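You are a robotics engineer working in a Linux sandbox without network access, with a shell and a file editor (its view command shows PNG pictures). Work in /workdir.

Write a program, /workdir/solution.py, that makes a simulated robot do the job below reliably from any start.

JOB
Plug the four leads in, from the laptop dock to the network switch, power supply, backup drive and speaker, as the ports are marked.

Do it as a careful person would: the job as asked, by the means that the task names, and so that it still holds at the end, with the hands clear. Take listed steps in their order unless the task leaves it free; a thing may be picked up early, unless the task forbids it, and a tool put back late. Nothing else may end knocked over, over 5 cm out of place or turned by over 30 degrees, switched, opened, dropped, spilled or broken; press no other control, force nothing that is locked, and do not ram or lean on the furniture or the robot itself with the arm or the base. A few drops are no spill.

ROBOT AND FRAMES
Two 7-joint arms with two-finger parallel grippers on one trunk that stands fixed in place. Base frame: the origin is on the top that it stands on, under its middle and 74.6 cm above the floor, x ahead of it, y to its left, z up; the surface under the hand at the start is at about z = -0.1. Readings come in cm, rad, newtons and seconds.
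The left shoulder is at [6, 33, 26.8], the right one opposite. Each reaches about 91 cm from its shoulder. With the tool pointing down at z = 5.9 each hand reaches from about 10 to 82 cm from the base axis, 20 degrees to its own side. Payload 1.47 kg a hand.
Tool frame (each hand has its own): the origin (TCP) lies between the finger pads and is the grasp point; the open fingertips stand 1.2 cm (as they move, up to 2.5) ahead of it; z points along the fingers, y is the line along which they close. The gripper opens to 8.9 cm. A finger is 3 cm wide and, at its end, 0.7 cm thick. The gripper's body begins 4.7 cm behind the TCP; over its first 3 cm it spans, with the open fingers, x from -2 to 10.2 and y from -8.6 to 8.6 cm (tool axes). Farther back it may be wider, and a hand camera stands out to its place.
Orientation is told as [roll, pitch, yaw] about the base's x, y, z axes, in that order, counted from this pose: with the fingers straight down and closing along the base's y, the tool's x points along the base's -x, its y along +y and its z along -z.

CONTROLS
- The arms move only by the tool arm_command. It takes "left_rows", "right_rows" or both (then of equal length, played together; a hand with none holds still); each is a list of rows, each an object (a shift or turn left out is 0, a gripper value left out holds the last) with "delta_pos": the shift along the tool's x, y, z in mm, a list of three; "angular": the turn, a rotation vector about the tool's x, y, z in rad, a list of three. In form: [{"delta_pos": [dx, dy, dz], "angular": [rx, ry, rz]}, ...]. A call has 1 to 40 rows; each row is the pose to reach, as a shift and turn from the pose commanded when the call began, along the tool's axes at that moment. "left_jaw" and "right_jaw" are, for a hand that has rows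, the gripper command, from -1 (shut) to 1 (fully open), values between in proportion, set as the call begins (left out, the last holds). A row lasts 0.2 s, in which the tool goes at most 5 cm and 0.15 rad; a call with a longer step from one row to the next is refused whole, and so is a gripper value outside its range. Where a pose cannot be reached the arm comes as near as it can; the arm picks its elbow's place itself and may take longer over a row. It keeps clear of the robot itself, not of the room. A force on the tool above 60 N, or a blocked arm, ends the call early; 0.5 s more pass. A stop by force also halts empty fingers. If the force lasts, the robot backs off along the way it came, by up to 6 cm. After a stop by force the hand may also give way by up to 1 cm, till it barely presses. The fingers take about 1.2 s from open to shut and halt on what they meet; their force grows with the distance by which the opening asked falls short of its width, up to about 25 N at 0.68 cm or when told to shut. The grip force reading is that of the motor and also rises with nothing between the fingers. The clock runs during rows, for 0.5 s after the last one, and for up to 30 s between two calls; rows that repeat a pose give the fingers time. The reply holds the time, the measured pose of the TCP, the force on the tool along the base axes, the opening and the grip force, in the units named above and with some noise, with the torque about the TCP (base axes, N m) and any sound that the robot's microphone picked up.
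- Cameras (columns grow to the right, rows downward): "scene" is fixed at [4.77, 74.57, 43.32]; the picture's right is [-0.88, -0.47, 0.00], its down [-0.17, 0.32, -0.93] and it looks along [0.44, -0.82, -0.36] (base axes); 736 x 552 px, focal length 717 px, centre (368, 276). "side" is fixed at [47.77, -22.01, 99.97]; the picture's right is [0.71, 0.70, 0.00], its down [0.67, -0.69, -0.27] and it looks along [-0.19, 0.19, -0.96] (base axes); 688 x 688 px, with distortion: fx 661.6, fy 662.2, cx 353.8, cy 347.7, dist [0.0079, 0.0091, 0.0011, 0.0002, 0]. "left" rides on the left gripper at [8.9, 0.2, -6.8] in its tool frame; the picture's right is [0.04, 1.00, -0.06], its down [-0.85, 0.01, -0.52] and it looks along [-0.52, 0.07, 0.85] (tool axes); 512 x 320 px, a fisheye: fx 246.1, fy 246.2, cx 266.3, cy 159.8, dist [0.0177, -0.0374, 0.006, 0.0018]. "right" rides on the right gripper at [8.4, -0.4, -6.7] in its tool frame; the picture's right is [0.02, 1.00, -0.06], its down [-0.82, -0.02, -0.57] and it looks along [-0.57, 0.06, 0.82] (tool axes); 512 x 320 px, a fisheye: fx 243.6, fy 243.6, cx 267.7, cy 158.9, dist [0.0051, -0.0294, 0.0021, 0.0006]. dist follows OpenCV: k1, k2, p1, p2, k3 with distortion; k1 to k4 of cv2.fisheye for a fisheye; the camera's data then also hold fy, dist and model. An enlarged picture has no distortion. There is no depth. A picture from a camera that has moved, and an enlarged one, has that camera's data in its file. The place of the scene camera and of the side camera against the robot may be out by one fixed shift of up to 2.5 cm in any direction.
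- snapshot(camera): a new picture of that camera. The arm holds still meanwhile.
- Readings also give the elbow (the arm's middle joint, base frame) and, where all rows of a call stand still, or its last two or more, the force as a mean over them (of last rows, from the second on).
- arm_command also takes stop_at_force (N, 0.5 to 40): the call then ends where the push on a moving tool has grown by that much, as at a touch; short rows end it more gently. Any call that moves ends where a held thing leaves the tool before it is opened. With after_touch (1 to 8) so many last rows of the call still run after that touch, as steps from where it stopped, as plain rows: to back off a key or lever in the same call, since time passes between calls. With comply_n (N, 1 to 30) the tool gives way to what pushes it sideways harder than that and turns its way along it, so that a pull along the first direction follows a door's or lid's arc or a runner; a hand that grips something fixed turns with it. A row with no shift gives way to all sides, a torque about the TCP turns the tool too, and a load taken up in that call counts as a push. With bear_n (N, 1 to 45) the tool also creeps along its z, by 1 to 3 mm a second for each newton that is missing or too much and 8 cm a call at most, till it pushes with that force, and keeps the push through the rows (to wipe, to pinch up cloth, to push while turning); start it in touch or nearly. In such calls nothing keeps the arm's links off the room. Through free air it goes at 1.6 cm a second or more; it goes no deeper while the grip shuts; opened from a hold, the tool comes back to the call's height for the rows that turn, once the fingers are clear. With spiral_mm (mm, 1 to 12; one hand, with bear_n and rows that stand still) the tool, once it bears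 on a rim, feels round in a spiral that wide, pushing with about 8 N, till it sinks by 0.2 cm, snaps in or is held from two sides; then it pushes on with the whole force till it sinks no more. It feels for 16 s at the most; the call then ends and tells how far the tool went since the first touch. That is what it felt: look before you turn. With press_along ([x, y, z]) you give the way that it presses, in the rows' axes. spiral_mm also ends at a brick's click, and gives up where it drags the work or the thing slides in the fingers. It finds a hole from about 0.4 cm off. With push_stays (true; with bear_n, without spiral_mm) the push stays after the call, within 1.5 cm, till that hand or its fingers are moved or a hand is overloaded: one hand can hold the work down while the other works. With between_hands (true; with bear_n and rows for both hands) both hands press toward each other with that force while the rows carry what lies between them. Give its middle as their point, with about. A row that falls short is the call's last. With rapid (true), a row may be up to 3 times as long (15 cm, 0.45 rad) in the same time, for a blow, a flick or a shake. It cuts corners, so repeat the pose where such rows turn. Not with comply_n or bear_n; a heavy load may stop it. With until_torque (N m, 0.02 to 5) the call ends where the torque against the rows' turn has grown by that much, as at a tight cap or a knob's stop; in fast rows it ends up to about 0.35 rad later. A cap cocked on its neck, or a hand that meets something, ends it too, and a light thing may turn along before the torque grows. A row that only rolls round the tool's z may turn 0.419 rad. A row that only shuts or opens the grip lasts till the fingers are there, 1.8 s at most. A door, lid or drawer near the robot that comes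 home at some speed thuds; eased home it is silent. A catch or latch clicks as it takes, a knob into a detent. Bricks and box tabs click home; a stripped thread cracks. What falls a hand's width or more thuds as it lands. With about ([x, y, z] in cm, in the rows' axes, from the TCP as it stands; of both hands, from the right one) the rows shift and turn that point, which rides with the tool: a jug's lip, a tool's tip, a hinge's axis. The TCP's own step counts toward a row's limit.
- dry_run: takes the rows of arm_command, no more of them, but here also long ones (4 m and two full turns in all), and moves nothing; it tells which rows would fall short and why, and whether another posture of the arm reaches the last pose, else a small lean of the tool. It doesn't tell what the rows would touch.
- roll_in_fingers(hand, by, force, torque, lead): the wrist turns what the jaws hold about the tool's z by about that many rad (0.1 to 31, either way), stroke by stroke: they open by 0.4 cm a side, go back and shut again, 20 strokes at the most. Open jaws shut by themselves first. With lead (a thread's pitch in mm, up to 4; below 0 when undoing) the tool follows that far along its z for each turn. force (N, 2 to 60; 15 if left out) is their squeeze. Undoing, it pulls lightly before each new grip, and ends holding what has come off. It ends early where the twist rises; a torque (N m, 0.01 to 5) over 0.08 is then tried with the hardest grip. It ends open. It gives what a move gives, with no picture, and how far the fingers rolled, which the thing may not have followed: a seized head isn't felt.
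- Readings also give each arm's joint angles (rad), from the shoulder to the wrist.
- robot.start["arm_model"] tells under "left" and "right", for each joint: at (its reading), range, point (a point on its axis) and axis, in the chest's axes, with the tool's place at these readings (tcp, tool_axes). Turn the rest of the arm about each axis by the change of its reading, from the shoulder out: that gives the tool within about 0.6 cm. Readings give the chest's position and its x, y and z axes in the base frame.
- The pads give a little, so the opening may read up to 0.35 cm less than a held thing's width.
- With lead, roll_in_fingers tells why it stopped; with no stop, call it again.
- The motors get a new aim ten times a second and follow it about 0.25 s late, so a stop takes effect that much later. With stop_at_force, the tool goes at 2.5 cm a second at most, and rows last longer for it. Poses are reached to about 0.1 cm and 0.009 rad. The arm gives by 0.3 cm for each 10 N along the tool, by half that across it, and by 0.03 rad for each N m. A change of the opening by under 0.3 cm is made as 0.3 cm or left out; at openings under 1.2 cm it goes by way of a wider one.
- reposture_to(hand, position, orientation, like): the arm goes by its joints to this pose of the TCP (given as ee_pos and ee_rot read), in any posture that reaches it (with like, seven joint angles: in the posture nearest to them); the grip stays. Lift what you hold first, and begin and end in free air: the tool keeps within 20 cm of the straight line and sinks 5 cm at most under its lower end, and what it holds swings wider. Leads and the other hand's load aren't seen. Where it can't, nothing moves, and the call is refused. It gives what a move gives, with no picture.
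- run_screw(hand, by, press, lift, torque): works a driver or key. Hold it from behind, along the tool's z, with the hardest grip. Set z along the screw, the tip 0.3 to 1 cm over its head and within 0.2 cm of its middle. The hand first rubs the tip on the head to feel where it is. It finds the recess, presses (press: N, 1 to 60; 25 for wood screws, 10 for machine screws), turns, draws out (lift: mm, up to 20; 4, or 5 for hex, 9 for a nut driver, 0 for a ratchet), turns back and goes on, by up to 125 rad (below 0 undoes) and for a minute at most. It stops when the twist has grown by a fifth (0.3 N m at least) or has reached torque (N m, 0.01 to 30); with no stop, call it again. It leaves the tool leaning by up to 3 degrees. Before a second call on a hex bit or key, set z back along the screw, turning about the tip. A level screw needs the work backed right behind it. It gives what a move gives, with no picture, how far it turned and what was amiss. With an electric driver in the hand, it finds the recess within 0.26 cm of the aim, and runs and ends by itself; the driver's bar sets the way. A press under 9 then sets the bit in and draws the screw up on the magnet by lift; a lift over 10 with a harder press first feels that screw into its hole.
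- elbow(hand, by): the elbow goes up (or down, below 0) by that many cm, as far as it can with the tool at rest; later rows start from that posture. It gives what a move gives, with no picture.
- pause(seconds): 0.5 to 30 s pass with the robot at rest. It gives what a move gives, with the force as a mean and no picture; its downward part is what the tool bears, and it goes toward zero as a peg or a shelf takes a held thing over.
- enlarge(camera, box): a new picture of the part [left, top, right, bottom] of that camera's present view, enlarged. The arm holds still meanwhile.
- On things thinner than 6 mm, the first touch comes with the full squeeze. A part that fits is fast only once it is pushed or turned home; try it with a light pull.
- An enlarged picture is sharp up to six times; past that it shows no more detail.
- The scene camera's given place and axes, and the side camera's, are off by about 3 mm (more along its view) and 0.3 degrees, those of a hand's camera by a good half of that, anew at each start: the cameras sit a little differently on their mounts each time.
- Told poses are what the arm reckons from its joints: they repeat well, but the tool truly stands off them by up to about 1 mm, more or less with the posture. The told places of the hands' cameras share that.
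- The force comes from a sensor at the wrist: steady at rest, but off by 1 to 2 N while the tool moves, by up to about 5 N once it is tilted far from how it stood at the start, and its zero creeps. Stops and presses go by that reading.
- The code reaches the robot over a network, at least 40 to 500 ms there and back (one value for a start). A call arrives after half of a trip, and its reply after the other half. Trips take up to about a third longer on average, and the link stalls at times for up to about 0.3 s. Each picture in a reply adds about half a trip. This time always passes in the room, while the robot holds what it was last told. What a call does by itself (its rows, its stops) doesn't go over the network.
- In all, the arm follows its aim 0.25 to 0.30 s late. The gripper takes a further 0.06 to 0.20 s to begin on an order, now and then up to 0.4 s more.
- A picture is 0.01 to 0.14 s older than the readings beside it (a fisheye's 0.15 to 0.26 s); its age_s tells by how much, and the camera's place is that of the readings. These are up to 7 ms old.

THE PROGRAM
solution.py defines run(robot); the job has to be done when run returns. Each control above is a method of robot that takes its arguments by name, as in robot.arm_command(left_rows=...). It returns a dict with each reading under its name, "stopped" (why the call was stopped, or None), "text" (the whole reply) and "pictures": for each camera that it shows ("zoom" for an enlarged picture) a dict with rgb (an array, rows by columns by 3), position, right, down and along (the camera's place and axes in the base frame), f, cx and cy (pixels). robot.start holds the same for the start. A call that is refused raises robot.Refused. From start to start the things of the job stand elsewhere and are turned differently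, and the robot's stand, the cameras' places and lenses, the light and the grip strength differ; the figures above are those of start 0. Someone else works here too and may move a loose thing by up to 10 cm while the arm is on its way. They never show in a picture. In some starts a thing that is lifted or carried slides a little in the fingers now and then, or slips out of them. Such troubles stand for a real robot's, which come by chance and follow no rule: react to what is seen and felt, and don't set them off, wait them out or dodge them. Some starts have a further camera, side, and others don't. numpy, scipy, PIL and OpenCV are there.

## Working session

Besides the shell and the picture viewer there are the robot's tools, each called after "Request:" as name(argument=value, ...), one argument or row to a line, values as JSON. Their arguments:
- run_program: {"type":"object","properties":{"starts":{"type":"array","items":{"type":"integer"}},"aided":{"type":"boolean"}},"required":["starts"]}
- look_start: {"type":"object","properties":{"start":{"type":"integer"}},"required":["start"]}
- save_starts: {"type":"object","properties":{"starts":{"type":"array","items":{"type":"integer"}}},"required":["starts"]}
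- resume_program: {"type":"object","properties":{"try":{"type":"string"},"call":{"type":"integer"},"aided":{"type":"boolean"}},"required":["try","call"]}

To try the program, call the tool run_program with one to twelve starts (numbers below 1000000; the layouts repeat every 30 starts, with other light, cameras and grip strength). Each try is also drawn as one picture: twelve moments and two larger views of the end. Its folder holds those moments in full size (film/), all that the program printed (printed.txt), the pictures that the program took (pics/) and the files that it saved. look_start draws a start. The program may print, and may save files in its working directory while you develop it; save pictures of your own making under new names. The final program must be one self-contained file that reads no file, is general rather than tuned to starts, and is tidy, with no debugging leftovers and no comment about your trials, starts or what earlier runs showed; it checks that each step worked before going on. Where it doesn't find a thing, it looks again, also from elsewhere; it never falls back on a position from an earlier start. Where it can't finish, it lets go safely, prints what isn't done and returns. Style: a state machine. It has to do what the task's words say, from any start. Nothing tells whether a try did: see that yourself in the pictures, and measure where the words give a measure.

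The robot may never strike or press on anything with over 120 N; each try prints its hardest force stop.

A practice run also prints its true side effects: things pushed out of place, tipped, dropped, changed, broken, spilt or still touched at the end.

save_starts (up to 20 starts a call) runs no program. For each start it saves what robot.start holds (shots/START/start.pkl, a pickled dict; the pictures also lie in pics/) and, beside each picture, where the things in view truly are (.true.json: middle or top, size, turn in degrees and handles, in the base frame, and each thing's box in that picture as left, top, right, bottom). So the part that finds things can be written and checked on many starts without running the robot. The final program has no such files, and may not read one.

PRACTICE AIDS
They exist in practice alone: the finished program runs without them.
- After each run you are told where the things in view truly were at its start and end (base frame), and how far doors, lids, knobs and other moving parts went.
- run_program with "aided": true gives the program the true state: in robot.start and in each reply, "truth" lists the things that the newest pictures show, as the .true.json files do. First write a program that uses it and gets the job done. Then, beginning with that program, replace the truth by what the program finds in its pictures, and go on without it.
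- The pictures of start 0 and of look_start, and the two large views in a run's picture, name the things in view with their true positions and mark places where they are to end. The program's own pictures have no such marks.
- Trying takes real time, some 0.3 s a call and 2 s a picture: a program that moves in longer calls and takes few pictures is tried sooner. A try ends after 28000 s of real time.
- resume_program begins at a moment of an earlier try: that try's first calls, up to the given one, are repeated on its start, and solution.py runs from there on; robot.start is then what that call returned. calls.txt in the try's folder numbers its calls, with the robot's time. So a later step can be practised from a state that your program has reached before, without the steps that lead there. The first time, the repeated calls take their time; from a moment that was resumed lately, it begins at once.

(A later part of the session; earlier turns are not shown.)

View /workdir/out/show.png

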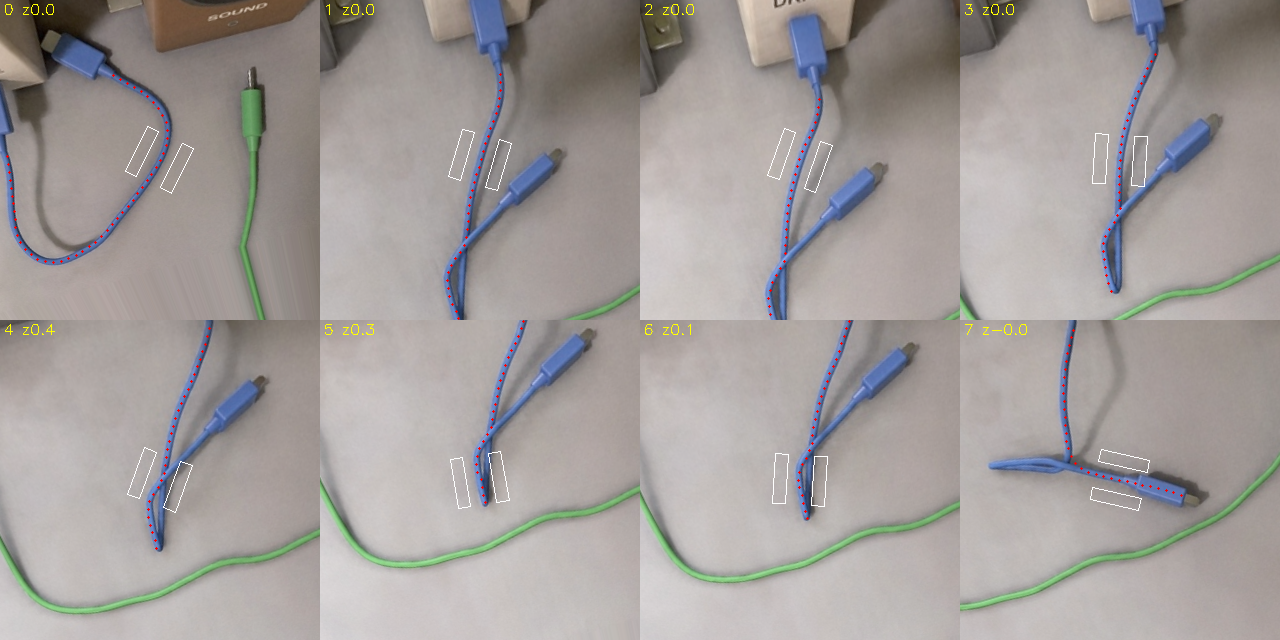

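```bash
cd /workdir && wc -l parts/*.py && cat parts/p6_job.py
```

```text
  217 parts/p1_geometry.py
  146 parts/p2_ports.py
  249 parts/p3_plugs.py
  183 parts/p4_hand.py
  152 parts/p5_desk.py
  528 parts/p6_job.py
 1475 total
# -------------------------------------------------------------------- the job

class State(Enum):
    GET_READY = auto()
    READ_PORTS = auto()
    TAKE_STOCK = auto()
    FIND_PLUG = auto()
    FOLLOW_CORD = auto()
    GAUGE_PORT = auto()
    CHECK_BELOW = auto()
    SIGHT_PLUG = auto()
    FREE_PLUG = auto()
    PICK = auto()
    CARRY = auto()
    ENTER_PORT = auto()
    PUSH_HOME = auto()
    CHECK_SEAT = auto()
    REGRIP = auto()
    RECOVER = auto()
    WITHDRAW = auto()
    DONE = auto()


TRIES = 8                   # for a port, in each round
ROUNDS = 3
PLAY = 1.0                  # of the open fingers round what they take
SKIM = 0.06                 # the fingers lengthen by this as they shut
ENTERED = 0.55              # a tip's depth from which it is surely in the port
FREE_AIR = 18.0             # a hand's height from which its arm may swing
TOUCH = 3.5
GENTLE_PUSH = 10
PUSHES = 18, 26, 34, 42
# Where to look for a plug: before its port and toward the lead's other port; the camera's slant and distance.
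LOOKOUTS = ((10, 4, 0.3, 33), (2, 2, 0.1, 33), (22, 6, 0.15, 33), (-10, 0, 0.4, 24), (-6, 0, 0.3, 26),
            (6, 15, 0.1, 33), (9, -8, 0.2, 33))


class Job:
    """The state machine: each state is a method that returns the next state."""

    def __init__(self, robot):
        self.robot = robot
        self.hands = [Hand(robot, name) for name in ("left", "right")]
        self.hand = self.hands[0]       # the one at work; the other rests
        self.desk = None
        self.port = self.plug = self.grip = None        # those being worked with
        self.taken_at = None            # the pose in which the hand took what it holds
        self.awkward = []               # places at which taking a plug failed
        self.mistaken = []              # places at which a closer look showed no plug
        self.unchecked = []             # ports to be looked at
        self.brought_forward = []       # leads that lay in another one's way
        self.round = 1

    def run(self):
        state = State.GET_READY
        while state is not State.DONE:
            try:
                state = getattr(self, state.name.lower())()
            except (Setback, self.robot.Refused) as trouble:
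                print(f"{state.name.lower()}: {trouble}")
                state = self.after_setback(state)
        self.report()

    def after_setback(self, state):
        if state is State.WITHDRAW:
            return State.DONE
        if self.desk is None:
            return State.WITHDRAW
        return State.TAKE_STOCK if state is State.RECOVER else State.RECOVER

    def report(self):
        if self.desk is None:
            print("Not done: the ports were not found, so no lead is plugged in.")
            return
        for port in self.desk.ports:
            if not port.plugged:
                print(f"Not done: the {port.lead.name} lead is not plugged into the {port.device}.")

    # ---- moving the hands

    def use(self, hand, posture=FOLDED):
        """Put a hand to work in this posture, once the one that was at work is at rest."""
        if hand is not self.hand or posture is not hand.posture:
            if not self.travel(self.hand.rest) and self.hand.pose[2] < FREE_AIR:
                raise Setback(f"the {self.hand.name} hand did not get out of the way")
            self.hand.take_posture(FOLDED)
            self.hand = hand
            hand.take_posture(posture)
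        return hand

    def nearest_hands(self, *points):
        return sorted(self.hands, key=lambda hand: max(level_distance(points, SHOULDERS[hand.name])))

    def choose_hand(self, *poses):
        """Put the nearest hand that reaches these poses to work; False if neither does."""
        hands = self.nearest_hands(*poses)
        postures = [FOLDED, UNFOLDED] if min(stretch(hand, poses[0]) for hand in hands) > -3 else [FOLDED]
        return any(self.use(hand, posture).reaches(*poses) for posture in postures for hand in hands)

    def travel(self, pose, opening=FULL_OPENING):
        """Take the empty hand to a pose, or as near as it gets.  An arm that lags behind sets out anew."""
        hand = self.hand
        for _ in range(3):
            start = hand.pose
            points = hand_points(FULL_OPENING) if min(opening, hand.opening) > 8 else opening_hand()
            way = self.desk.route(start, pose, points) if self.desk else [pose]
            if hand.move(*way, opening=opening):
                return True
            if hand.stopped or hand.is_at(start):
                break
        return False

    def look_from(self, point, yaw, slant, distance):
        """Bring the camera over a point; where that is out of reach, it looks from farther back."""
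        hand, desk = self.hand, self.desk
        behind_dock = desk.local(point)[0] - DOCK_SIZE[0]
        if behind_dock > 0:         # what lies there shows only along the backs of the devices
            point = point + (0.7 - behind_dock) * ahead(desk.yaw)
            yaw = desk.yaw + np.copysign(np.pi / 2, SHOULDERS[hand.name][1]) * (-1 if hand.posture is FOLDED else 1)
        lean = max(slant - 0.55, 0)
        poses = [desk.viewpoint(hand, point, yaw, slant + back, distance, lean + back) for back in (0, 0.15, 0.3)]
        self.travel(next((pose for pose in poses if hand.posture is UNFOLDED or stretch(hand, pose) < 0), poses[-1]))

    def straddle(self, pose, width):
        """Lower the fingers to this pose, astride something of that width."""
        if not self.travel(self.desk.room_over(pose, 3), width + PLAY):
            raise Setback("the hand did not get over the lead")
        self.hand.set_opening(width + PLAY)
        return self.hand.move(pose, step=0.24, guard=2 * TOUCH)

    def shut_on(self, narrowest, widest):
        self.hand.set_opening(0)
        self.taken_at = self.hand.pose
        if not narrowest < self.hand.opening < widest:
            raise Setback(f"the fingers shut to {self.hand.opening} cm")

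    def reach_down(self, pose, width):
        """Set the fingers on the desk at this pose, astride something of that width."""
        hand = self.hand
        if self.straddle(shifted(pose, 0.7 * UP), width):
            hand.move(shifted(pose, -0.6 * UP), step=0.1, guard=TOUCH)
        over_desk = hand.pose[2] + SKIM - pose[2]
        if over_desk > 0.2:
            raise Setback("the fingers came down on something")
        self.desk.felt(self.desk.height + over_desk)
        hand.shift(SKIM * UP)

    def pinch(self, pose, width):
        self.awkward.append(from_tool(pose, FINGERTIPS))
        self.reach_down(pose, width)
        self.shut_on(max(width - 0.3, 0.1), width + 0.45)

    def lay_down(self, *way):
        if not self.hand.move(*way, step=0.5, guard=8):
            raise Setback(f"the {self.port.lead.name} lead caught on the way")
        self.release()
        self.awkward.clear()

    def release(self):
        """Open the fingers a little and draw them out upward, till they have room to open fully."""
        hand = self.hand
        if self.taken_at is not None:
            hand.set_opening(hand.opening + PLAY + 0.2)
            self.taken_at = None
        hand.move(self.desk.room_over(hand.pose, 5 if hand.pose[2] < self.desk.height + 8 else 0), step=1.2)

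    # ---- the states

    def get_ready(self):
        """Fold both wrists over.  The right arm first swings inward, for its elbow may stand close to a wall."""
        left, right = self.hands
        left.take_posture(UNFOLDED)
        right.move(make_pose([38, 2, 32], 0.0))
        right.take_posture(UNFOLDED)
        for hand in self.hands:
            hand.take_posture(FOLDED)
            hand.calibrate()
        return State.READ_PORTS

    def read_ports(self):
        """Go along the row of devices until both ports of every lead are read."""
        ports = []

        def row_at(y):
            mouths = np.array([port.mouth for port in ports])
            if len(ports) < 2 or np.ptp(mouths[:, 1]) < 8:
                return 45.0
            return np.clip(np.polyval(np.polyfit(mouths[:, 1], mouths[:, 0], 1), y), 33, 58)

        for y in (-7, -24, 12, 32, 50, 41, 22, 3, -16, -25, -2):
            hand = self.use(self.hands[y < 0])
            self.travel(make_pose([row_at(y) - 7, y, 19.5], 0.0, 0.15))
            for aside in (y - 11, y, y + 11):
                for port in find_ports(hand.look([row_at(aside), aside, 3.5], 8)):
                    rivals = [p for p in ports if level_distance(p.mouth, port.mouth) < 3]
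                    if all(port.match > rival.match for rival in rivals):
                        ports = [p for p in ports if p not in rivals] + [port]
            pairs = [sorted((p for p in ports if p.lead is lead), key=lambda p: -p.match)[:2] for lead in LEADS]
            if all(len(pair) == 2 for pair in pairs):
                self.desk = Desk(pairs)
                return State.TAKE_STOCK
        raise Setback("not all ports could be read")

    def waiting(self):
        return [port for port in self.desk.ports if not port.plugged and port.tries < TRIES * self.round]

    def take_stock(self):
        """Go on with the leads.  All ports are looked over after each round, and when a plug is heard to pop out."""
        along_the_row = sorted(self.desk.ports, key=lambda port: port.mouth[1])
        for hand in self.hands:
            if "pop" in hand.heard:
                hand.heard.clear()
                self.unchecked = along_the_row
        if self.unchecked:
            self.port = self.unchecked.pop(0)
            return State.CHECK_SEAT
        if self.waiting():
            return State.FIND_PLUG
        if self.round == ROUNDS or self.round > 1 and all(port.plugged for port in along_the_row):
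            return State.WITHDRAW
        self.round, self.unchecked = self.round + 1, along_the_row
        return State.TAKE_STOCK

    def lookouts(self, lead):
        """Spots to search, and how to look: before the lead's ports, then among the devices and farther off."""
        first, second = (port.mouth for port in sorted(self.desk.ends(lead), key=lambda port: port.plugged))
        across = unit(second - first)
        for before, inward, slant, distance in LOOKOUTS:
            for mouth in (first + inward * across, second - inward * across):
                yield self.desk.before(mouth, before), slant, distance

    def survey(self, spot, slant=0.2, distance=30):
        self.use(self.nearest_hands(spot)[0])
        self.look_from(spot, self.desk.yaw, slant, distance)
        return self.desk.chart(self.hand, spot, 15)

    def loose_plugs(self, lead, chart):
        """The lead's plugs that lie in the chart, each checked in a picture of its own."""
        desk, found = self.desk, []
        for guess in chart.plugs(lead)[:4]:
            is_mains = desk.local(guess.middle)[0] > 6 and lead.is_black
            if not is_mains:
                found += desk.chart(self.hand, guess.along(-0.8), 5.5).plugs(lead)
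        for plug in found:
            plug.match -= 0.1 * sum(level_distance(plug.middle, place) < 1.5 for place in self.mistaken)
        return [plug for plug in found if plug.match > LIKELY]

    def find_plug(self):
        """Take the next lead that is not in yet, and choose one of its plugs and the port for it."""
        waiting = self.waiting()
        lead = waiting[0].lead
        waiting[0].tries += 1
        ports = [port for port in self.desk.ends(lead) if not port.plugged]
        plugs = []
        for count, lookout in enumerate(self.lookouts(lead), 1):
            plugs = distinct(plugs + self.loose_plugs(lead, self.survey(*lookout)))[:len(ports)]
            sure = [plug for plug in plugs if plug.match > SURE]
            if len(sure) >= (len(ports) if count < 4 else 1):
                plugs = sure
                break
        if not plugs:
            self.take_up(waiting[0])
            return State.FOLLOW_CORD
        pairs = min((list(zip(order, plugs)) for order in permutations(ports)),
                    key=lambda pairs: sum(level_distance(port.mouth, plug.middle) ** 2 for port, plug in pairs))
        self.take_up(*min(pairs, key=lambda pair: (pair[0] not in waiting, ports.index(pair[0]))))
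        return State.GAUGE_PORT

    def take_up(self, port, plug=None):
        self.port, self.plug, self.grip = port, plug, self.desk.grip_for(port, GRIPS, 0.3)

    def follow_cord(self):
        """A hidden plug must be where the cord from the other plug goes out of sight."""
        lead = self.port.lead
        start = next((plug_at(port) for port in self.desk.ends(lead) if port.plugged), None)
        for _ in range(5 if start else 0):
            cord = self.survey(self.desk.under(start.along(-8))).cord(start)
            if len(cord) < 14:
                break
            start, self.plug = plug_ending(lead, cord[-10], cord[-6]), plug_ending(lead, cord[-1], cord[-5])
        if self.plug is None:
            raise Setback(f"no loose {lead.name} plug is to be seen")
        return State.FREE_PLUG

    def room_for_fingers(self):
        return self.desk.clearance(self.grip.pose(self.plug), hand_points(self.plug.lead.body[1] + PLAY))

    def gauge_port(self):
        """Choose the hand, and measure the port from near by with that hand's own camera."""
        port, plug = self.port, self.plug
        if (self.room_for_fingers() < 0 or abs(wrap(plug.yaw - port.yaw)) > 2.0
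                or not self.choose_hand(self.grip.pose(plug), self.desk.seated_pose(port, self.grip))):
            return State.FREE_PLUG
        for turned in (0.0, 0.4, -0.4):
            self.look_from(port.mouth, port.yaw + turned, 0.72, 19)
            near = [seen for seen in find_ports(self.hand.look(port.mouth + UP, 4))
                    if seen.lead is port.lead and np.linalg.norm(seen.mouth - port.mouth) < 1.5]
            if near:
                port.mouth[:2] = near[0].mouth[:2]
                break
        return State.CHECK_BELOW

    def check_below(self):
        """A lead with a plug on the desk below this port goes first, or it would be boxed in."""
        below = self.desk.before(self.port.mouth, 3)
        others = {port.lead for port in self.waiting()} - {self.port.lead, *self.brought_forward}
        chart = others and self.desk.chart(self.hand, below, 7)
        for lead in LEADS:
            if lead in others and any(plug.match > SURE and level_distance(plug.middle, below) < 4
                                      for plug in chart.plugs(lead)):
                self.brought_forward.append(lead)
                self.desk.ports.sort(key=lambda port: port.lead is not lead)
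                return State.FIND_PLUG
        return State.SIGHT_PLUG

    def close_up(self):
        """Find the chosen plug anew from near by, for it may have been moved.  Glare calls for other angles."""
        sightings = []
        for turned, slant in ((0, 0.25), (0, 0.25), (0, 0.55), (0.8, 0.45), (-0.8, 0.45)):
            last = self.plug
            yaw = self.desk.yaw + np.clip(wrap(last.yaw - self.desk.yaw) + turned, -1.2, 1.2)
            self.look_from(last.middle, yaw, slant, 18)
            chart = self.desk.chart(self.hand, last.along(-0.8), 5.5)
            plugs = chart.plugs(last.lead)
            if not plugs:
                continue
            self.plug = max(plugs, key=lambda plug: plug.match - 0.05 * level_distance(plug.middle, last.middle))
            if level_distance(self.plug.middle, last.middle) < 1.5 and abs(wrap(self.plug.yaw - last.yaw)) < 0.4:
                sightings.append((self.plug, chart))
                if self.plug.match > SURE:
                    break
        if not sightings:
            self.mistaken.append(self.plug.middle)
            raise Setback(f"the {self.plug.lead.name} plug is not where it was seen")
        self.plug, chart = max(sightings, key=lambda sighting: sighting[0].match)
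        return chart

    def sight_plug(self):
        """Go on to take the plug only if the fingers have room beside it."""
        chart = self.close_up()
        plug, half = self.plug, self.plug.lead.body[1] / 2
        tips = from_tool(self.grip.pose(plug), FINGERTIPS)
        if (self.room_for_fingers() < 0.35
                or chart.clutter(plug.lead, tips, plug.yaw, FINGER_HALF + 0.1, half + 1.35, own=half + 0.45) > 0.4
                or any(level_distance(plug.middle, place) < 1.0 for place in self.awkward)):
            return State.FREE_PLUG
        return State.PICK

    def holds(self, chart, cord):
        """Ways to pinch the plug or its cord that have room: cost, pose, length from the plug, width."""
        plug, desk = self.plug, self.desk
        ways = [(grip.pose(plug), 0.0, plug.lead.body[1]) for grip in MOVING_GRIPS if plug.match]
        for k in range(3, min(len(cord) - 3, 36)):
            x, y, _ = cord[k - 3] - cord[k + 3]
            yaw = np.arctan2(y, x)
            pose = make_pose(cord[k - 2:k + 3].mean(0) + UP * FINGER_END, yaw if abs(yaw) < 2.0 else wrap(yaw + np.pi))
            ways.append((pose, level_distance(plug.middle, plug.tail) + k * CORD_STEP, 2 * CORD_RADIUS))
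        for pose, length, width in ways:
            tips = from_tool(pose, FINGERTIPS)
            if abs(pose[5]) < 2.2 and desk.clearance(pose, hand_points(width + PLAY)) > 0.4:
                footprint = np.array([FINGER_HALF, (width + PLAY) / 2 + FINGER_THICK])
                clutter = sum(chart.clutter(plug.lead, tips, pose[5], *footprint + rim, own=width / 2 + 0.5, dark=0.7)
                              for rim in (0.1, 0.4))
                failures = sum(level_distance(tips, place) < 1.5 for place in self.awkward)
                yield length + 30 * clutter + 15 * failures, pose, length, width

    def free_place(self, chart, cord, length):
        """Where to lay the plug: bare desk before its port, within the reach of its cord."""
        plug, desk = self.plug, self.desk
        tied = any(port.plugged for port in desk.ends(plug.lead))
        slack = 0.85 * (len(cord) * CORD_STEP - max(length - 2.4, 0))
        front = desk.before(self.port.mouth, 10)

        def cost(place):
            strain = level_distance(place.along(-max(length, 2.4) - 1.5), cord[-1]) - slack
            return (6 * chart.clutter(plug.lead, place.middle, place.yaw, 3.2, 3.2)
                    + 6 * (1 - chart.read(chart.seen, place.middle[None])[0]) + 3 * tied * max(strain, 0)
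                    + 3 * max(3.5 - level_distance(place.middle, plug.middle), 0)
                    + 0.3 * level_distance(place.middle, plug.middle) + 0.4 * level_distance(place.middle, front)
                    + 3 * cramp(self.grip.pose(place))
                    + abs(wrap(place.yaw - plug.yaw)) + 1.5 * abs(place.yaw - desk.yaw))

        places = [Plug(plug.lead, desk.before(front, before) + aside * leftward(desk.yaw), desk.yaw + turned, 1)
                  for before in range(-3, 10, 2) for aside in range(-10, 13, 2)
                  for turned in (-1.2, -0.8, -0.4, 0, 0.5)]
        return next(place for place in sorted(places, key=cost)
                    if desk.clearance(self.grip.pose(place), hand_points(3.0)) > 1.3)

    def free_plug(self):
        """Move a plug that cannot be taken as it lies to a free place, by its body or its cord."""
        desk, chart = self.desk, self.survey(self.plug.along(-4))
        doubt = 1.0 if self.plug.match else 5.0
        self.plug = next((plug for plug in chart.plugs(self.plug.lead)
                          if level_distance(plug.middle, self.plug.middle) < doubt), self.plug)
        cord = chart.cord(self.plug)
        holds = sorted(self.holds(chart, cord), key=lambda hold: hold[0])
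        for hand, (_, taking, length, width) in product(self.nearest_hands(self.plug.middle), holds):
            if not self.use(hand).reaches(taking):
                continue
            place = self.free_place(chart, cord, length)
            if length:
                reverse = np.pi * np.sign(taking[5]) * (ahead(taking[5]) @ (self.plug.middle - taking[:3]) < 0)
                laying = make_pose(place.along(-length) + UP * FINGER_END, np.clip(place.yaw + reverse, -2.0, 2.0))
            else:
                laying = pose_putting(to_tool(taking, desk.under(self.plug.middle)), place.middle, place.yaw, -taking[4])
            if hand.reaches(taking, laying):
                break
        else:
            self.mistaken.append(self.plug.middle)
            raise Setback(f"there is no room to take the {self.plug.lead.name} lead")
        self.pinch(taking, width)
        points = hand_points(width) if length else np.vstack([hand_points(width), to_tool(hand.pose, plug_points(self.plug))])
        over = shifted(laying, 1.5 * (ahead(place.yaw) + UP))
        self.lay_down(*desk.route(hand.pose, over, points, lowest=4.5), shifted(laying, 0.3 * UP))
        return State.TAKE_STOCK

    def pick(self):
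        plug, width = self.plug, self.grip.width(self.plug.lead)
        self.awkward.append(plug.middle)
        self.reach_down(self.grip.pose(plug), max(width, 1.0))
        self.shut_on(width - 0.2, width + 0.17)
        self.awkward.pop()
        return State.CARRY

    def carry(self):
        """Bring the plug's tip before the port."""
        hand, port, plug = self.hand, self.port, self.plug
        goal = shifted(self.desk.seated_pose(port, self.grip), -(port.lead.tip + 0.8) * ahead(port.yaw))
        points = np.vstack([hand_points(plug.lead.body[1]), to_tool(self.taken_at, plug_points(plug))])
        if not hand.move(*self.desk.route(hand.pose, goal, points), step=1.0, guard=8):
            raise Setback(f"the {plug.lead.name} plug did not get to its port")
        hand.move(goal)
        if hand.opening < self.grip.width(plug.lead) - 0.25:
            raise Setback(f"the {plug.lead.name} plug slipped from the fingers")
        return State.ENTER_PORT

    def tip(self):
        """The tip of the held plug, in the tool's frame."""
        port = self.port
        return to_tool(self.desk.seated_pose(port, self.grip), port.mouth + port.lead.tip * ahead(port.yaw))

    def depth(self):
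        return (from_tool(self.hand.pose, self.tip()) - self.port.mouth) @ ahead(self.port.yaw)

    def back_out(self, why):
        port = self.port
        outside = shifted(self.desk.seated_pose(port, self.grip), -(port.lead.tip + 1.0) * ahead(port.yaw))
        self.hand.move(outside, step=0.2, guard=35)
        raise Setback(f"the {port.lead.name} plug {why}")

    def enter_port(self):
        """Feel the tip into the port."""
        hand, inward, tip = self.hand, ahead(self.port.yaw), self.tip()
        hand.heard.discard("snap")
        hand.move(shifted(self.desk.seated_pose(self.port, self.grip), 0.3 * inward), step=0.1, guard=TOUCH)
        hand.ease_in(GENTLE_PUSH * inward, tip)
        found = "snap" in hand.heard or self.depth() > ENTERED or hand.feel_for_hole(GENTLE_PUSH * inward, tip)
        if not found and self.depth() < ENTERED:
            self.back_out("did not find its port")
        return State.PUSH_HOME

    def push_home(self):
        """Push ever harder until the plug snaps in.  Rocking it frees a plug that is held askew."""
        hand, port, grip = self.hand, self.port, self.grip
        inward, tip = ahead(port.yaw), self.tip()

        def can_push():
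            return grip.is_firm and hand.opening > 0.4 and self.depth() < port.lead.tip + 1.0

        if not grip.is_firm and "snap" not in hand.heard and self.depth() < port.lead.tip - 0.7:
            hand.press(GENTLE_PUSH * inward, tip, rock=grip.rock)
        for force in PUSHES:
            if not can_push():
                break
            hand.press(force * inward, tip)
            if force > PUSHES[0] and can_push() and "snap" not in hand.heard and not port.plugged:
                hand.press((force - 8) * inward, tip, rock=grip.rock)
            if "snap" in hand.heard or port.plugged and force > port.push:
                port.push = force
                break
        hand.shift(0.6 * inward, step=0.06, guard=TOUCH)        # the last bit; after its stop the arm eases off
        port.plugged |= "snap" in hand.heard
        if grip in SECOND_GRIPS and not port.plugged:
            self.back_out("did not go home")
        self.release()
        return State.TAKE_STOCK if grip in SECOND_GRIPS else State.CHECK_SEAT

    def check_seat(self):
        """Look at a port from above.  A plug counts as home only if it has both felt and looked so."""
        port, home = self.port, plug_at(self.port)
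        if level_distance(port.mouth, self.hand.pose) > 6:
            self.use(self.nearest_hands(port.mouth)[0])
        self.look_from(home.middle, port.yaw, 0.25, 18)
        standoff = self.desk.chart(self.hand, home.along(-1.5), 5.0, port).standoff(home)
        if standoff is None and not port.plugged or standoff is not None and standoff < 0.22 and port.plugged:
            return State.TAKE_STOCK
        self.plug = plug_at(port, standoff or 0.0)
        return State.REGRIP

    def regrip(self):
        """Take a plug that sits in its port by the boot, where the fingers can push on its shoulders."""
        port, (length, width, _) = self.port, self.port.lead.body
        self.grip = self.desk.grip_for(port, SECOND_GRIPS, 1.2)
        behind = self.plug.front - port.mouth - (length + 0.15 - self.grip.gap) * ahead(port.yaw)
        taking = shifted(self.desk.seated_pose(port, self.grip), behind)
        if not self.choose_hand(taking) or not self.straddle(taking, width):
            raise Setback(f"the hand did not get round the {port.lead.name} plug")
        was_plugged, port.plugged = port.plugged, False
        self.shut_on(0.2, width + 0.2)
        port.plugged = was_plugged
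        self.taken_at = shifted(taking, -6 * ahead(port.yaw) - 1.6 * UP)
        return State.ENTER_PORT

    def recover(self):
        """Lay down what the hand holds where it was taken, and lift the hand clear."""
        hand = self.hand
        if self.taken_at is not None and hand.opening > 0.2 and hand.pose[2] > self.taken_at[2] + 0.5:
            hand.move(*self.desk.route(hand.pose, shifted(self.taken_at, 0.2 * UP), hand_points(2.0)), step=1.0, guard=6)
        self.release()
        return State.TAKE_STOCK

    def withdraw(self):
        self.travel(self.hand.rest)
        return State.DONE


def run(robot):
    Job(robot).run()
```

```bash
cd /workdir && cat parts/p3_plugs.py
```

```text
# ------------------------------------------------------------ finding plugs

LIKELY, SURE = 0.55, 0.74     # a plug's match
CORD_STEP = 0.5
CORD_BENDS = np.array([-1.3, -0.95, -0.6, -0.3, -0.15, 0, 0.15, 0.3, 0.6, 0.95, 1.3])      # where it leaves a plug


@dataclass
class Plug:
    lead: Lead
    middle: np.ndarray      # of its body
    yaw: float              # the way its tip points
    match: float

    def along(self, distance):
        return self.middle + ahead(self.yaw) * distance

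    @property
    def front(self):
        return self.along(self.lead.body[0] / 2)

    @property
    def tail(self):
        return self.along(-self.lead.body[0] / 2 - BOOT)


def squash(rise):
    return rise / np.hypot(rise, 0.22)


def crisp_edges(image, faint):
    """Two layers that tell the direction of the image's sharp edges, whichever side is the brighter."""
    detail = np.atleast_3d(blur(image, 0.6) - blur(image, 1.5))
    doubled = ((np.gradient(detail, axis=0) + 1j * np.gradient(detail, axis=1)) ** 2).mean(2)
    doubled /= abs(doubled) + faint ** 2
    return np.float32(np.dstack([doubled.real, doubled.imag]))


def ring(x, radius):
    angles = np.linspace(0, 2 * np.pi, 16, endpoint=False)
    return np.stack([np.full(16, x), radius * np.cos(angles), radius * np.sin(angles)], 1)


def edge_points(outline, spacing):
    """Points round a convex outline that runs anticlockwise, with their outward normals."""
    sides = np.roll(outline, -1, 0) - outline
    lengths = np.linalg.norm(sides, axis=1) + 1e-9
    ends = np.cumsum(lengths)
    walked = np.arange(spacing / 2, ends[-1], spacing)
    side = np.searchsorted(ends, walked)
    heading = sides[side] / lengths[side, None]
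    return outline[side] + heading * (walked - ends[side] + lengths[side])[:, None], heading[:, ::-1] * [1, -1]


def plug_outline(lead, yaw, sight):
    """A plug's edge as cast along the line of sight onto its level.

    Gives points, their outward normals, and weights that average them into
    the body's two flanks, its front and the boot.
    """
    half = np.array(lead.body) / 2
    if lead.is_round:
        body = np.vstack([ring(-half[0], half[1]), ring(half[0], half[1])])
    else:
        body = CORNERS * (half - [0, 0, 0.08])
    boot = np.vstack([ring(-half[0], 0.36), ring(-half[0] - BOOT, 0.25)])
    cast = level_axes(yaw) @ np.vstack([np.eye(2), -sight[:2] / sight[2]])
    (body, body_normals), (boot, boot_normals) = (
        edge_points(cv2.convexHull(np.float32(solid @ cast))[:, 0], 0.15) for solid in (body, boot))
    points, normals = np.vstack([body, boot]), np.vstack([body_normals, boot_normals])
    on_body = np.arange(len(points)) < len(body)
    off_body = ((points[:, None] - body) * body_normals).sum(-1).max(1) > 0.08
    forward, left = level_axes(yaw)[:2, :2] @ normals.T
    parts = np.array([on_body & (left > 0.7), on_body & (left < -0.7),
                      on_body & (forward > 0.7), off_body & (abs(left) > 0.8)])
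    return points, normals, (parts / np.maximum(parts.sum(1, keepdims=True), 1)).T


class DeskMap:
    """A view laid flat just over the desk, with what has each lead's colour."""

    def __init__(self, view, desk, hiding, is_desk, cell):
        self.view, self.desk, self.cell = view, desk, cell
        self.level = desk + 0.55
        rows, cols = view.grey.shape
        corners = view.at_height([[0, 0], [cols, 0], [0, rows], [cols, rows]], self.level)[:, :2]
        self.origin = np.maximum(corners.min(0), view.eye[:2] - 45)
        end = np.minimum(corners.max(0), view.eye[:2] + 45)
        x, y = np.meshgrid(*(np.arange(a, b, cell) for a, b in zip(self.origin, end)), indexing="ij")
        grid = np.stack([x, y, np.full_like(x, self.level)], -1)

        hidden = np.zeros(view.grey.shape, np.uint8)
        for solid in hiding:
            if ((solid - view.eye) @ view.axes[2]).min() > 1:
                cv2.fillConvexPoly(hidden, cv2.convexHull(np.int32(view.project(solid))), 255)
        self.seen = view.shows(grid) & is_desk(grid) & (view.sample(hidden, grid) == 0)

        colours = view.sample(blur(view.rgb, 0.7), grid)
        logs = np.log(colours + 12)
        logs -= self.bare_desk(logs)
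        glare = np.clip(colours.min(2) / 85, 1, 2.4)        # by which white light pales a colour
        self.tint = {lead: logs @ np.float32(lead.hue) * (1 if lead.is_black else glare) for lead in LEADS}
        colourful = np.max([self.tint[lead] for lead in LEADS if not lead.is_black], 0)
        self.mask = {}
        for lead, tint in self.tint.items():
            if lead.is_black:
                tint -= np.maximum(colourful - 0.15, 0)
                shade = cv2.morphologyEx(np.where(self.seen, tint, 9), cv2.MORPH_OPEN, self.disc(1.0))
                found = (tint - shade > 0.25) & (tint > 0.25) & (colourful < 0.3)
            else:
                found = (tint >= colourful) & (tint > 0.28)
            self.mask[lead] = cv2.morphologyEx(np.uint8(found & self.seen), cv2.MORPH_OPEN, self.disc(0.11))
        coloured = np.max([self.mask[lead] for lead in LEADS if not lead.is_black], 0)
        self.unshaded = 1 - cv2.dilate(coloured, self.disc(0.5))        # clear of the coloured leads' shadows

    def disc(self, radius):
        return cv2.getStructuringElement(cv2.MORPH_ELLIPSE, (2 * round(radius / self.cell) + 1,) * 2)

    def bare_desk(self, logs):
        """The desk's own shade, as it would be without the leads."""
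        every = round(0.4 / self.cell)
        coarse, seen = logs[::every, ::every], self.seen[::every, ::every]
        usual = np.median(coarse[seen], 0) if seen.any() else 0
        bare = seen & (((coarse - usual) @ HUES).max(2) < 0.4)
        nearest = ndimage.distance_transform_edt(~bare, return_distances=False, return_indices=True)
        coarse = ndimage.median_filter(coarse[tuple(nearest)], (15, 15, 1))
        return cv2.resize(blur(coarse, 1.0), logs.shape[1::-1])

    def read(self, layer, points):
        where = np.moveaxis((points[..., :2] - self.origin) / self.cell, -1, 0)
        return ndimage.map_coordinates(layer, where, output=np.float32, order=1)

    def agreement(self, lead, middles, yaw, reach):
        """Up to 1 for each middle: how well a plug and the start of its cord fit there."""
        def tint(offsets):
            return self.read(self.tint[lead], middles[:, None] + offsets)

        sight = np.append(middles.mean(0), self.level) - self.view.eye
        points, normals, parts = plug_outline(lead, yaw, sight)
        rise = tint(points - normals * reach) - tint(points + normals * reach)
        if lead.is_black and reach < 0.1:       # only crispness tells its edge from a shadow's
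            slope = (tint(points - normals * 2.5 * reach) - tint(points + normals * 2.5 * reach)) / 2.5
            rise = 2.5 * abs(rise - slope) + 0.3 * rise
        edges = (squash(rise) * self.read(self.seen, middles[:, None] + points - normals * reach)) @ parts

        ways = np.stack([np.cos(yaw + CORD_BENDS), np.sin(yaw + CORD_BENDS)], 1)[:, None]
        cords = -ahead(yaw)[:2] * (lead.body[0] / 2 + BOOT) - ways * [[0.4], [0.8], [1.2]]
        ridges = self.ridge(lead, middles[:, None, None] + cords, ways).mean(2)
        ridge = (ridges * np.where(abs(CORD_BENDS) < 0.5, 1, 0.7)).max(1)
        signs = np.column_stack([edges, ridge])
        return 0.8 * signs.mean(1) + 0.2 * signs.min(1)

    def ridge(self, lead, points, ways):
        """Up to 1 where the lead's cord runs through the points along these ways."""
        aside = ways[..., ::-1] * [-0.45, 0.45]
        on, left, right = (self.read(self.tint[lead], points + aside * side) for side in (0, 1, -1))
        return squash(on - np.maximum(left, right)) * self.read(self.seen, points)

    def fit_plug(self, lead, near):
        def best_of(middle, yaws, span, reach):
            shifts = np.stack(np.meshgrid(*[np.arange(-span, span + 0.01, reach)] * 2), -1).reshape(-1, 2)
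            scores = np.array([self.agreement(lead, middle + shifts, yaw, reach) for yaw in yaws])
            turned, shifted = np.unravel_index(scores.argmax(), scores.shape)
            return np.append(middle + shifts[shifted], yaws[turned]), scores.max()

        pose, match = best_of(near, np.arange(-np.pi, np.pi, np.pi / 16), 1.0, 0.2)
        if match > 0.25:
            reach = 1.4 * self.cell
            pose, _ = best_of(pose[:2], pose[2] + np.linspace(-0.24, 0.24, 9), 0.45, reach)
            best = minimize(lambda p: -self.agreement(lead, p[None, :2], p[2], reach)[0], pose,
                            method="Nelder-Mead", options={"xatol": 0.004, "fatol": 0.002, "maxfev": 80,
                                                           "initial_simplex": pose + np.eye(4, 3) * 0.05})
            pose, match = best.x, -best.fun
        return Plug(lead, np.append(pose[:2], self.desk + lead.body[2] / 2), wrap(pose[2]), match)

    def plugs(self, lead):
        """The plugs of this lead that lie in view, the surest first."""
        solid = cv2.morphologyEx(self.mask[lead], cv2.MORPH_CLOSE, self.disc(0.3))
        bulk = blur(np.float32(solid), 0.55 / self.cell)
        found = []
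        for _ in range(7):
            _, most, _, (col, row) = cv2.minMaxLoc(bulk)
            if most < 0.5:
                break
            cv2.circle(bulk, (col, row), round(1.4 / self.cell), 0, -1)
            found.append(self.fit_plug(lead, self.origin + np.array([row, col]) * self.cell))
        if lead.is_black:
            coloured = [plug for other in LEADS if not other.is_black for plug in self.plugs(other)]
            found = [plug for plug in found if all(level_distance(plug.middle, c.middle) > 1.25 for c in coloured)]
        return distinct([plug for plug in found if plug.match > LIKELY])

    def cord(self, plug):
        """Points half a centimetre apart along the cord, from this plug as far as it can be followed."""
        bends = np.linspace(-0.3, 0.3, 7)
        start = self.view.at_height(self.view.project(plug.tail), self.level)
        paths, headings, scores = start[None, None, :2], np.array([plug.yaw + np.pi]), np.zeros(1)
        best, best_score = paths[0], 0.0
        while scores[0] > best_score - 3.5 and paths.shape[1] < 130:
            headings = (headings[:, None] + bends).ravel()
            ways = np.stack([np.cos(headings), np.sin(headings)], 1)
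            paths = np.repeat(paths, len(bends), axis=0)
            ends = paths[:, -1] + CORD_STEP * ways
            ridge = self.ridge(plug.lead, ends, ways).clip(0)
            if plug.lead.is_black:
                ridge *= self.read(self.unshaded, ends)
            scores = (scores[:, None] - 3 * bends ** 2).ravel() + ridge - 0.35
            order = np.argsort(-scores)
            cells = np.round(np.column_stack([ends / 0.15, headings / 0.15]))[order]
            kept = order[np.sort(np.unique(cells, axis=0, return_index=True)[1])[:60]]
            paths, headings, scores = np.hstack([paths, ends[:, None]])[kept], headings[kept], scores[kept]
            if scores[0] > best_score:
                best, best_score = paths[0], scores[0]
        return np.column_stack([best, np.full(len(best), self.desk)])

    def standoff(self, home):
        """How far a plug's shoulders stand behind those of this one; None if there are none."""
        (length, width, _), step = home.lead.body, 0.04
        out, aside = np.meshgrid(np.arange(-1.4, 3.0, step), np.arange(-1.7, 1.7, step), indexing="ij")
        grid = home.along(-length / 2) + np.stack([-out, aside], -1) @ level_axes(home.yaw)[:2]
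        half_width = np.interp(out, [-0.02, 0.02, BOOT - 0.02, BOOT + 0.02], [width / 2, 0.37, 0.28, CORD_RADIUS])
        drawn = crisp_edges(np.clip((half_width - abs(aside)) / step + 0.5, 0, 1), 0.3)[10:-42, 10:-10]
        seen = crisp_edges(np.log(self.view.sample(self.view.rgb, grid) + 12), 0.025)
        _, match, _, (_, row) = cv2.minMaxLoc(cv2.matchTemplate(seen, drawn, cv2.TM_CCOEFF_NORMED))
        return (row - 10) * step if match > 0.19 else None

    def clutter(self, lead, middle, yaw, half_length, half_width, own=np.inf, dark=0.03):
        """The area that leads cover in a rectangle.

        This lead does not count within its own half-width of the middle line.
        What is dark may be a shadow and counts for less.
        """
        along, across = np.mgrid[-half_length:half_length:0.1, -half_width:half_width:0.1]
        points = middle + along[..., None] * ahead(yaw) + across[..., None] * leftward(yaw)
        covers = {other: self.read(self.mask[other], points) for other in LEADS}
        covers[lead] *= abs(across) > own
        dark = dark * self.read(self.unshaded, points)
        return 0.01 * sum((cover * (dark if other.is_black else 1)).sum() for other, cover in covers.items())


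def distinct(plugs):
    """Of plugs that overlap, only the best."""
    def spine(plug):
        return np.linspace(plug.tail, plug.front, 8)

    kept = []
    for plug in sorted(plugs, key=lambda p: -p.match):
        if all(np.sort(level_distance(spine(plug)[:, None], spine(other)).min(1))[1] > 0.95 for other in kept):
            kept.append(plug)
    return kept
```

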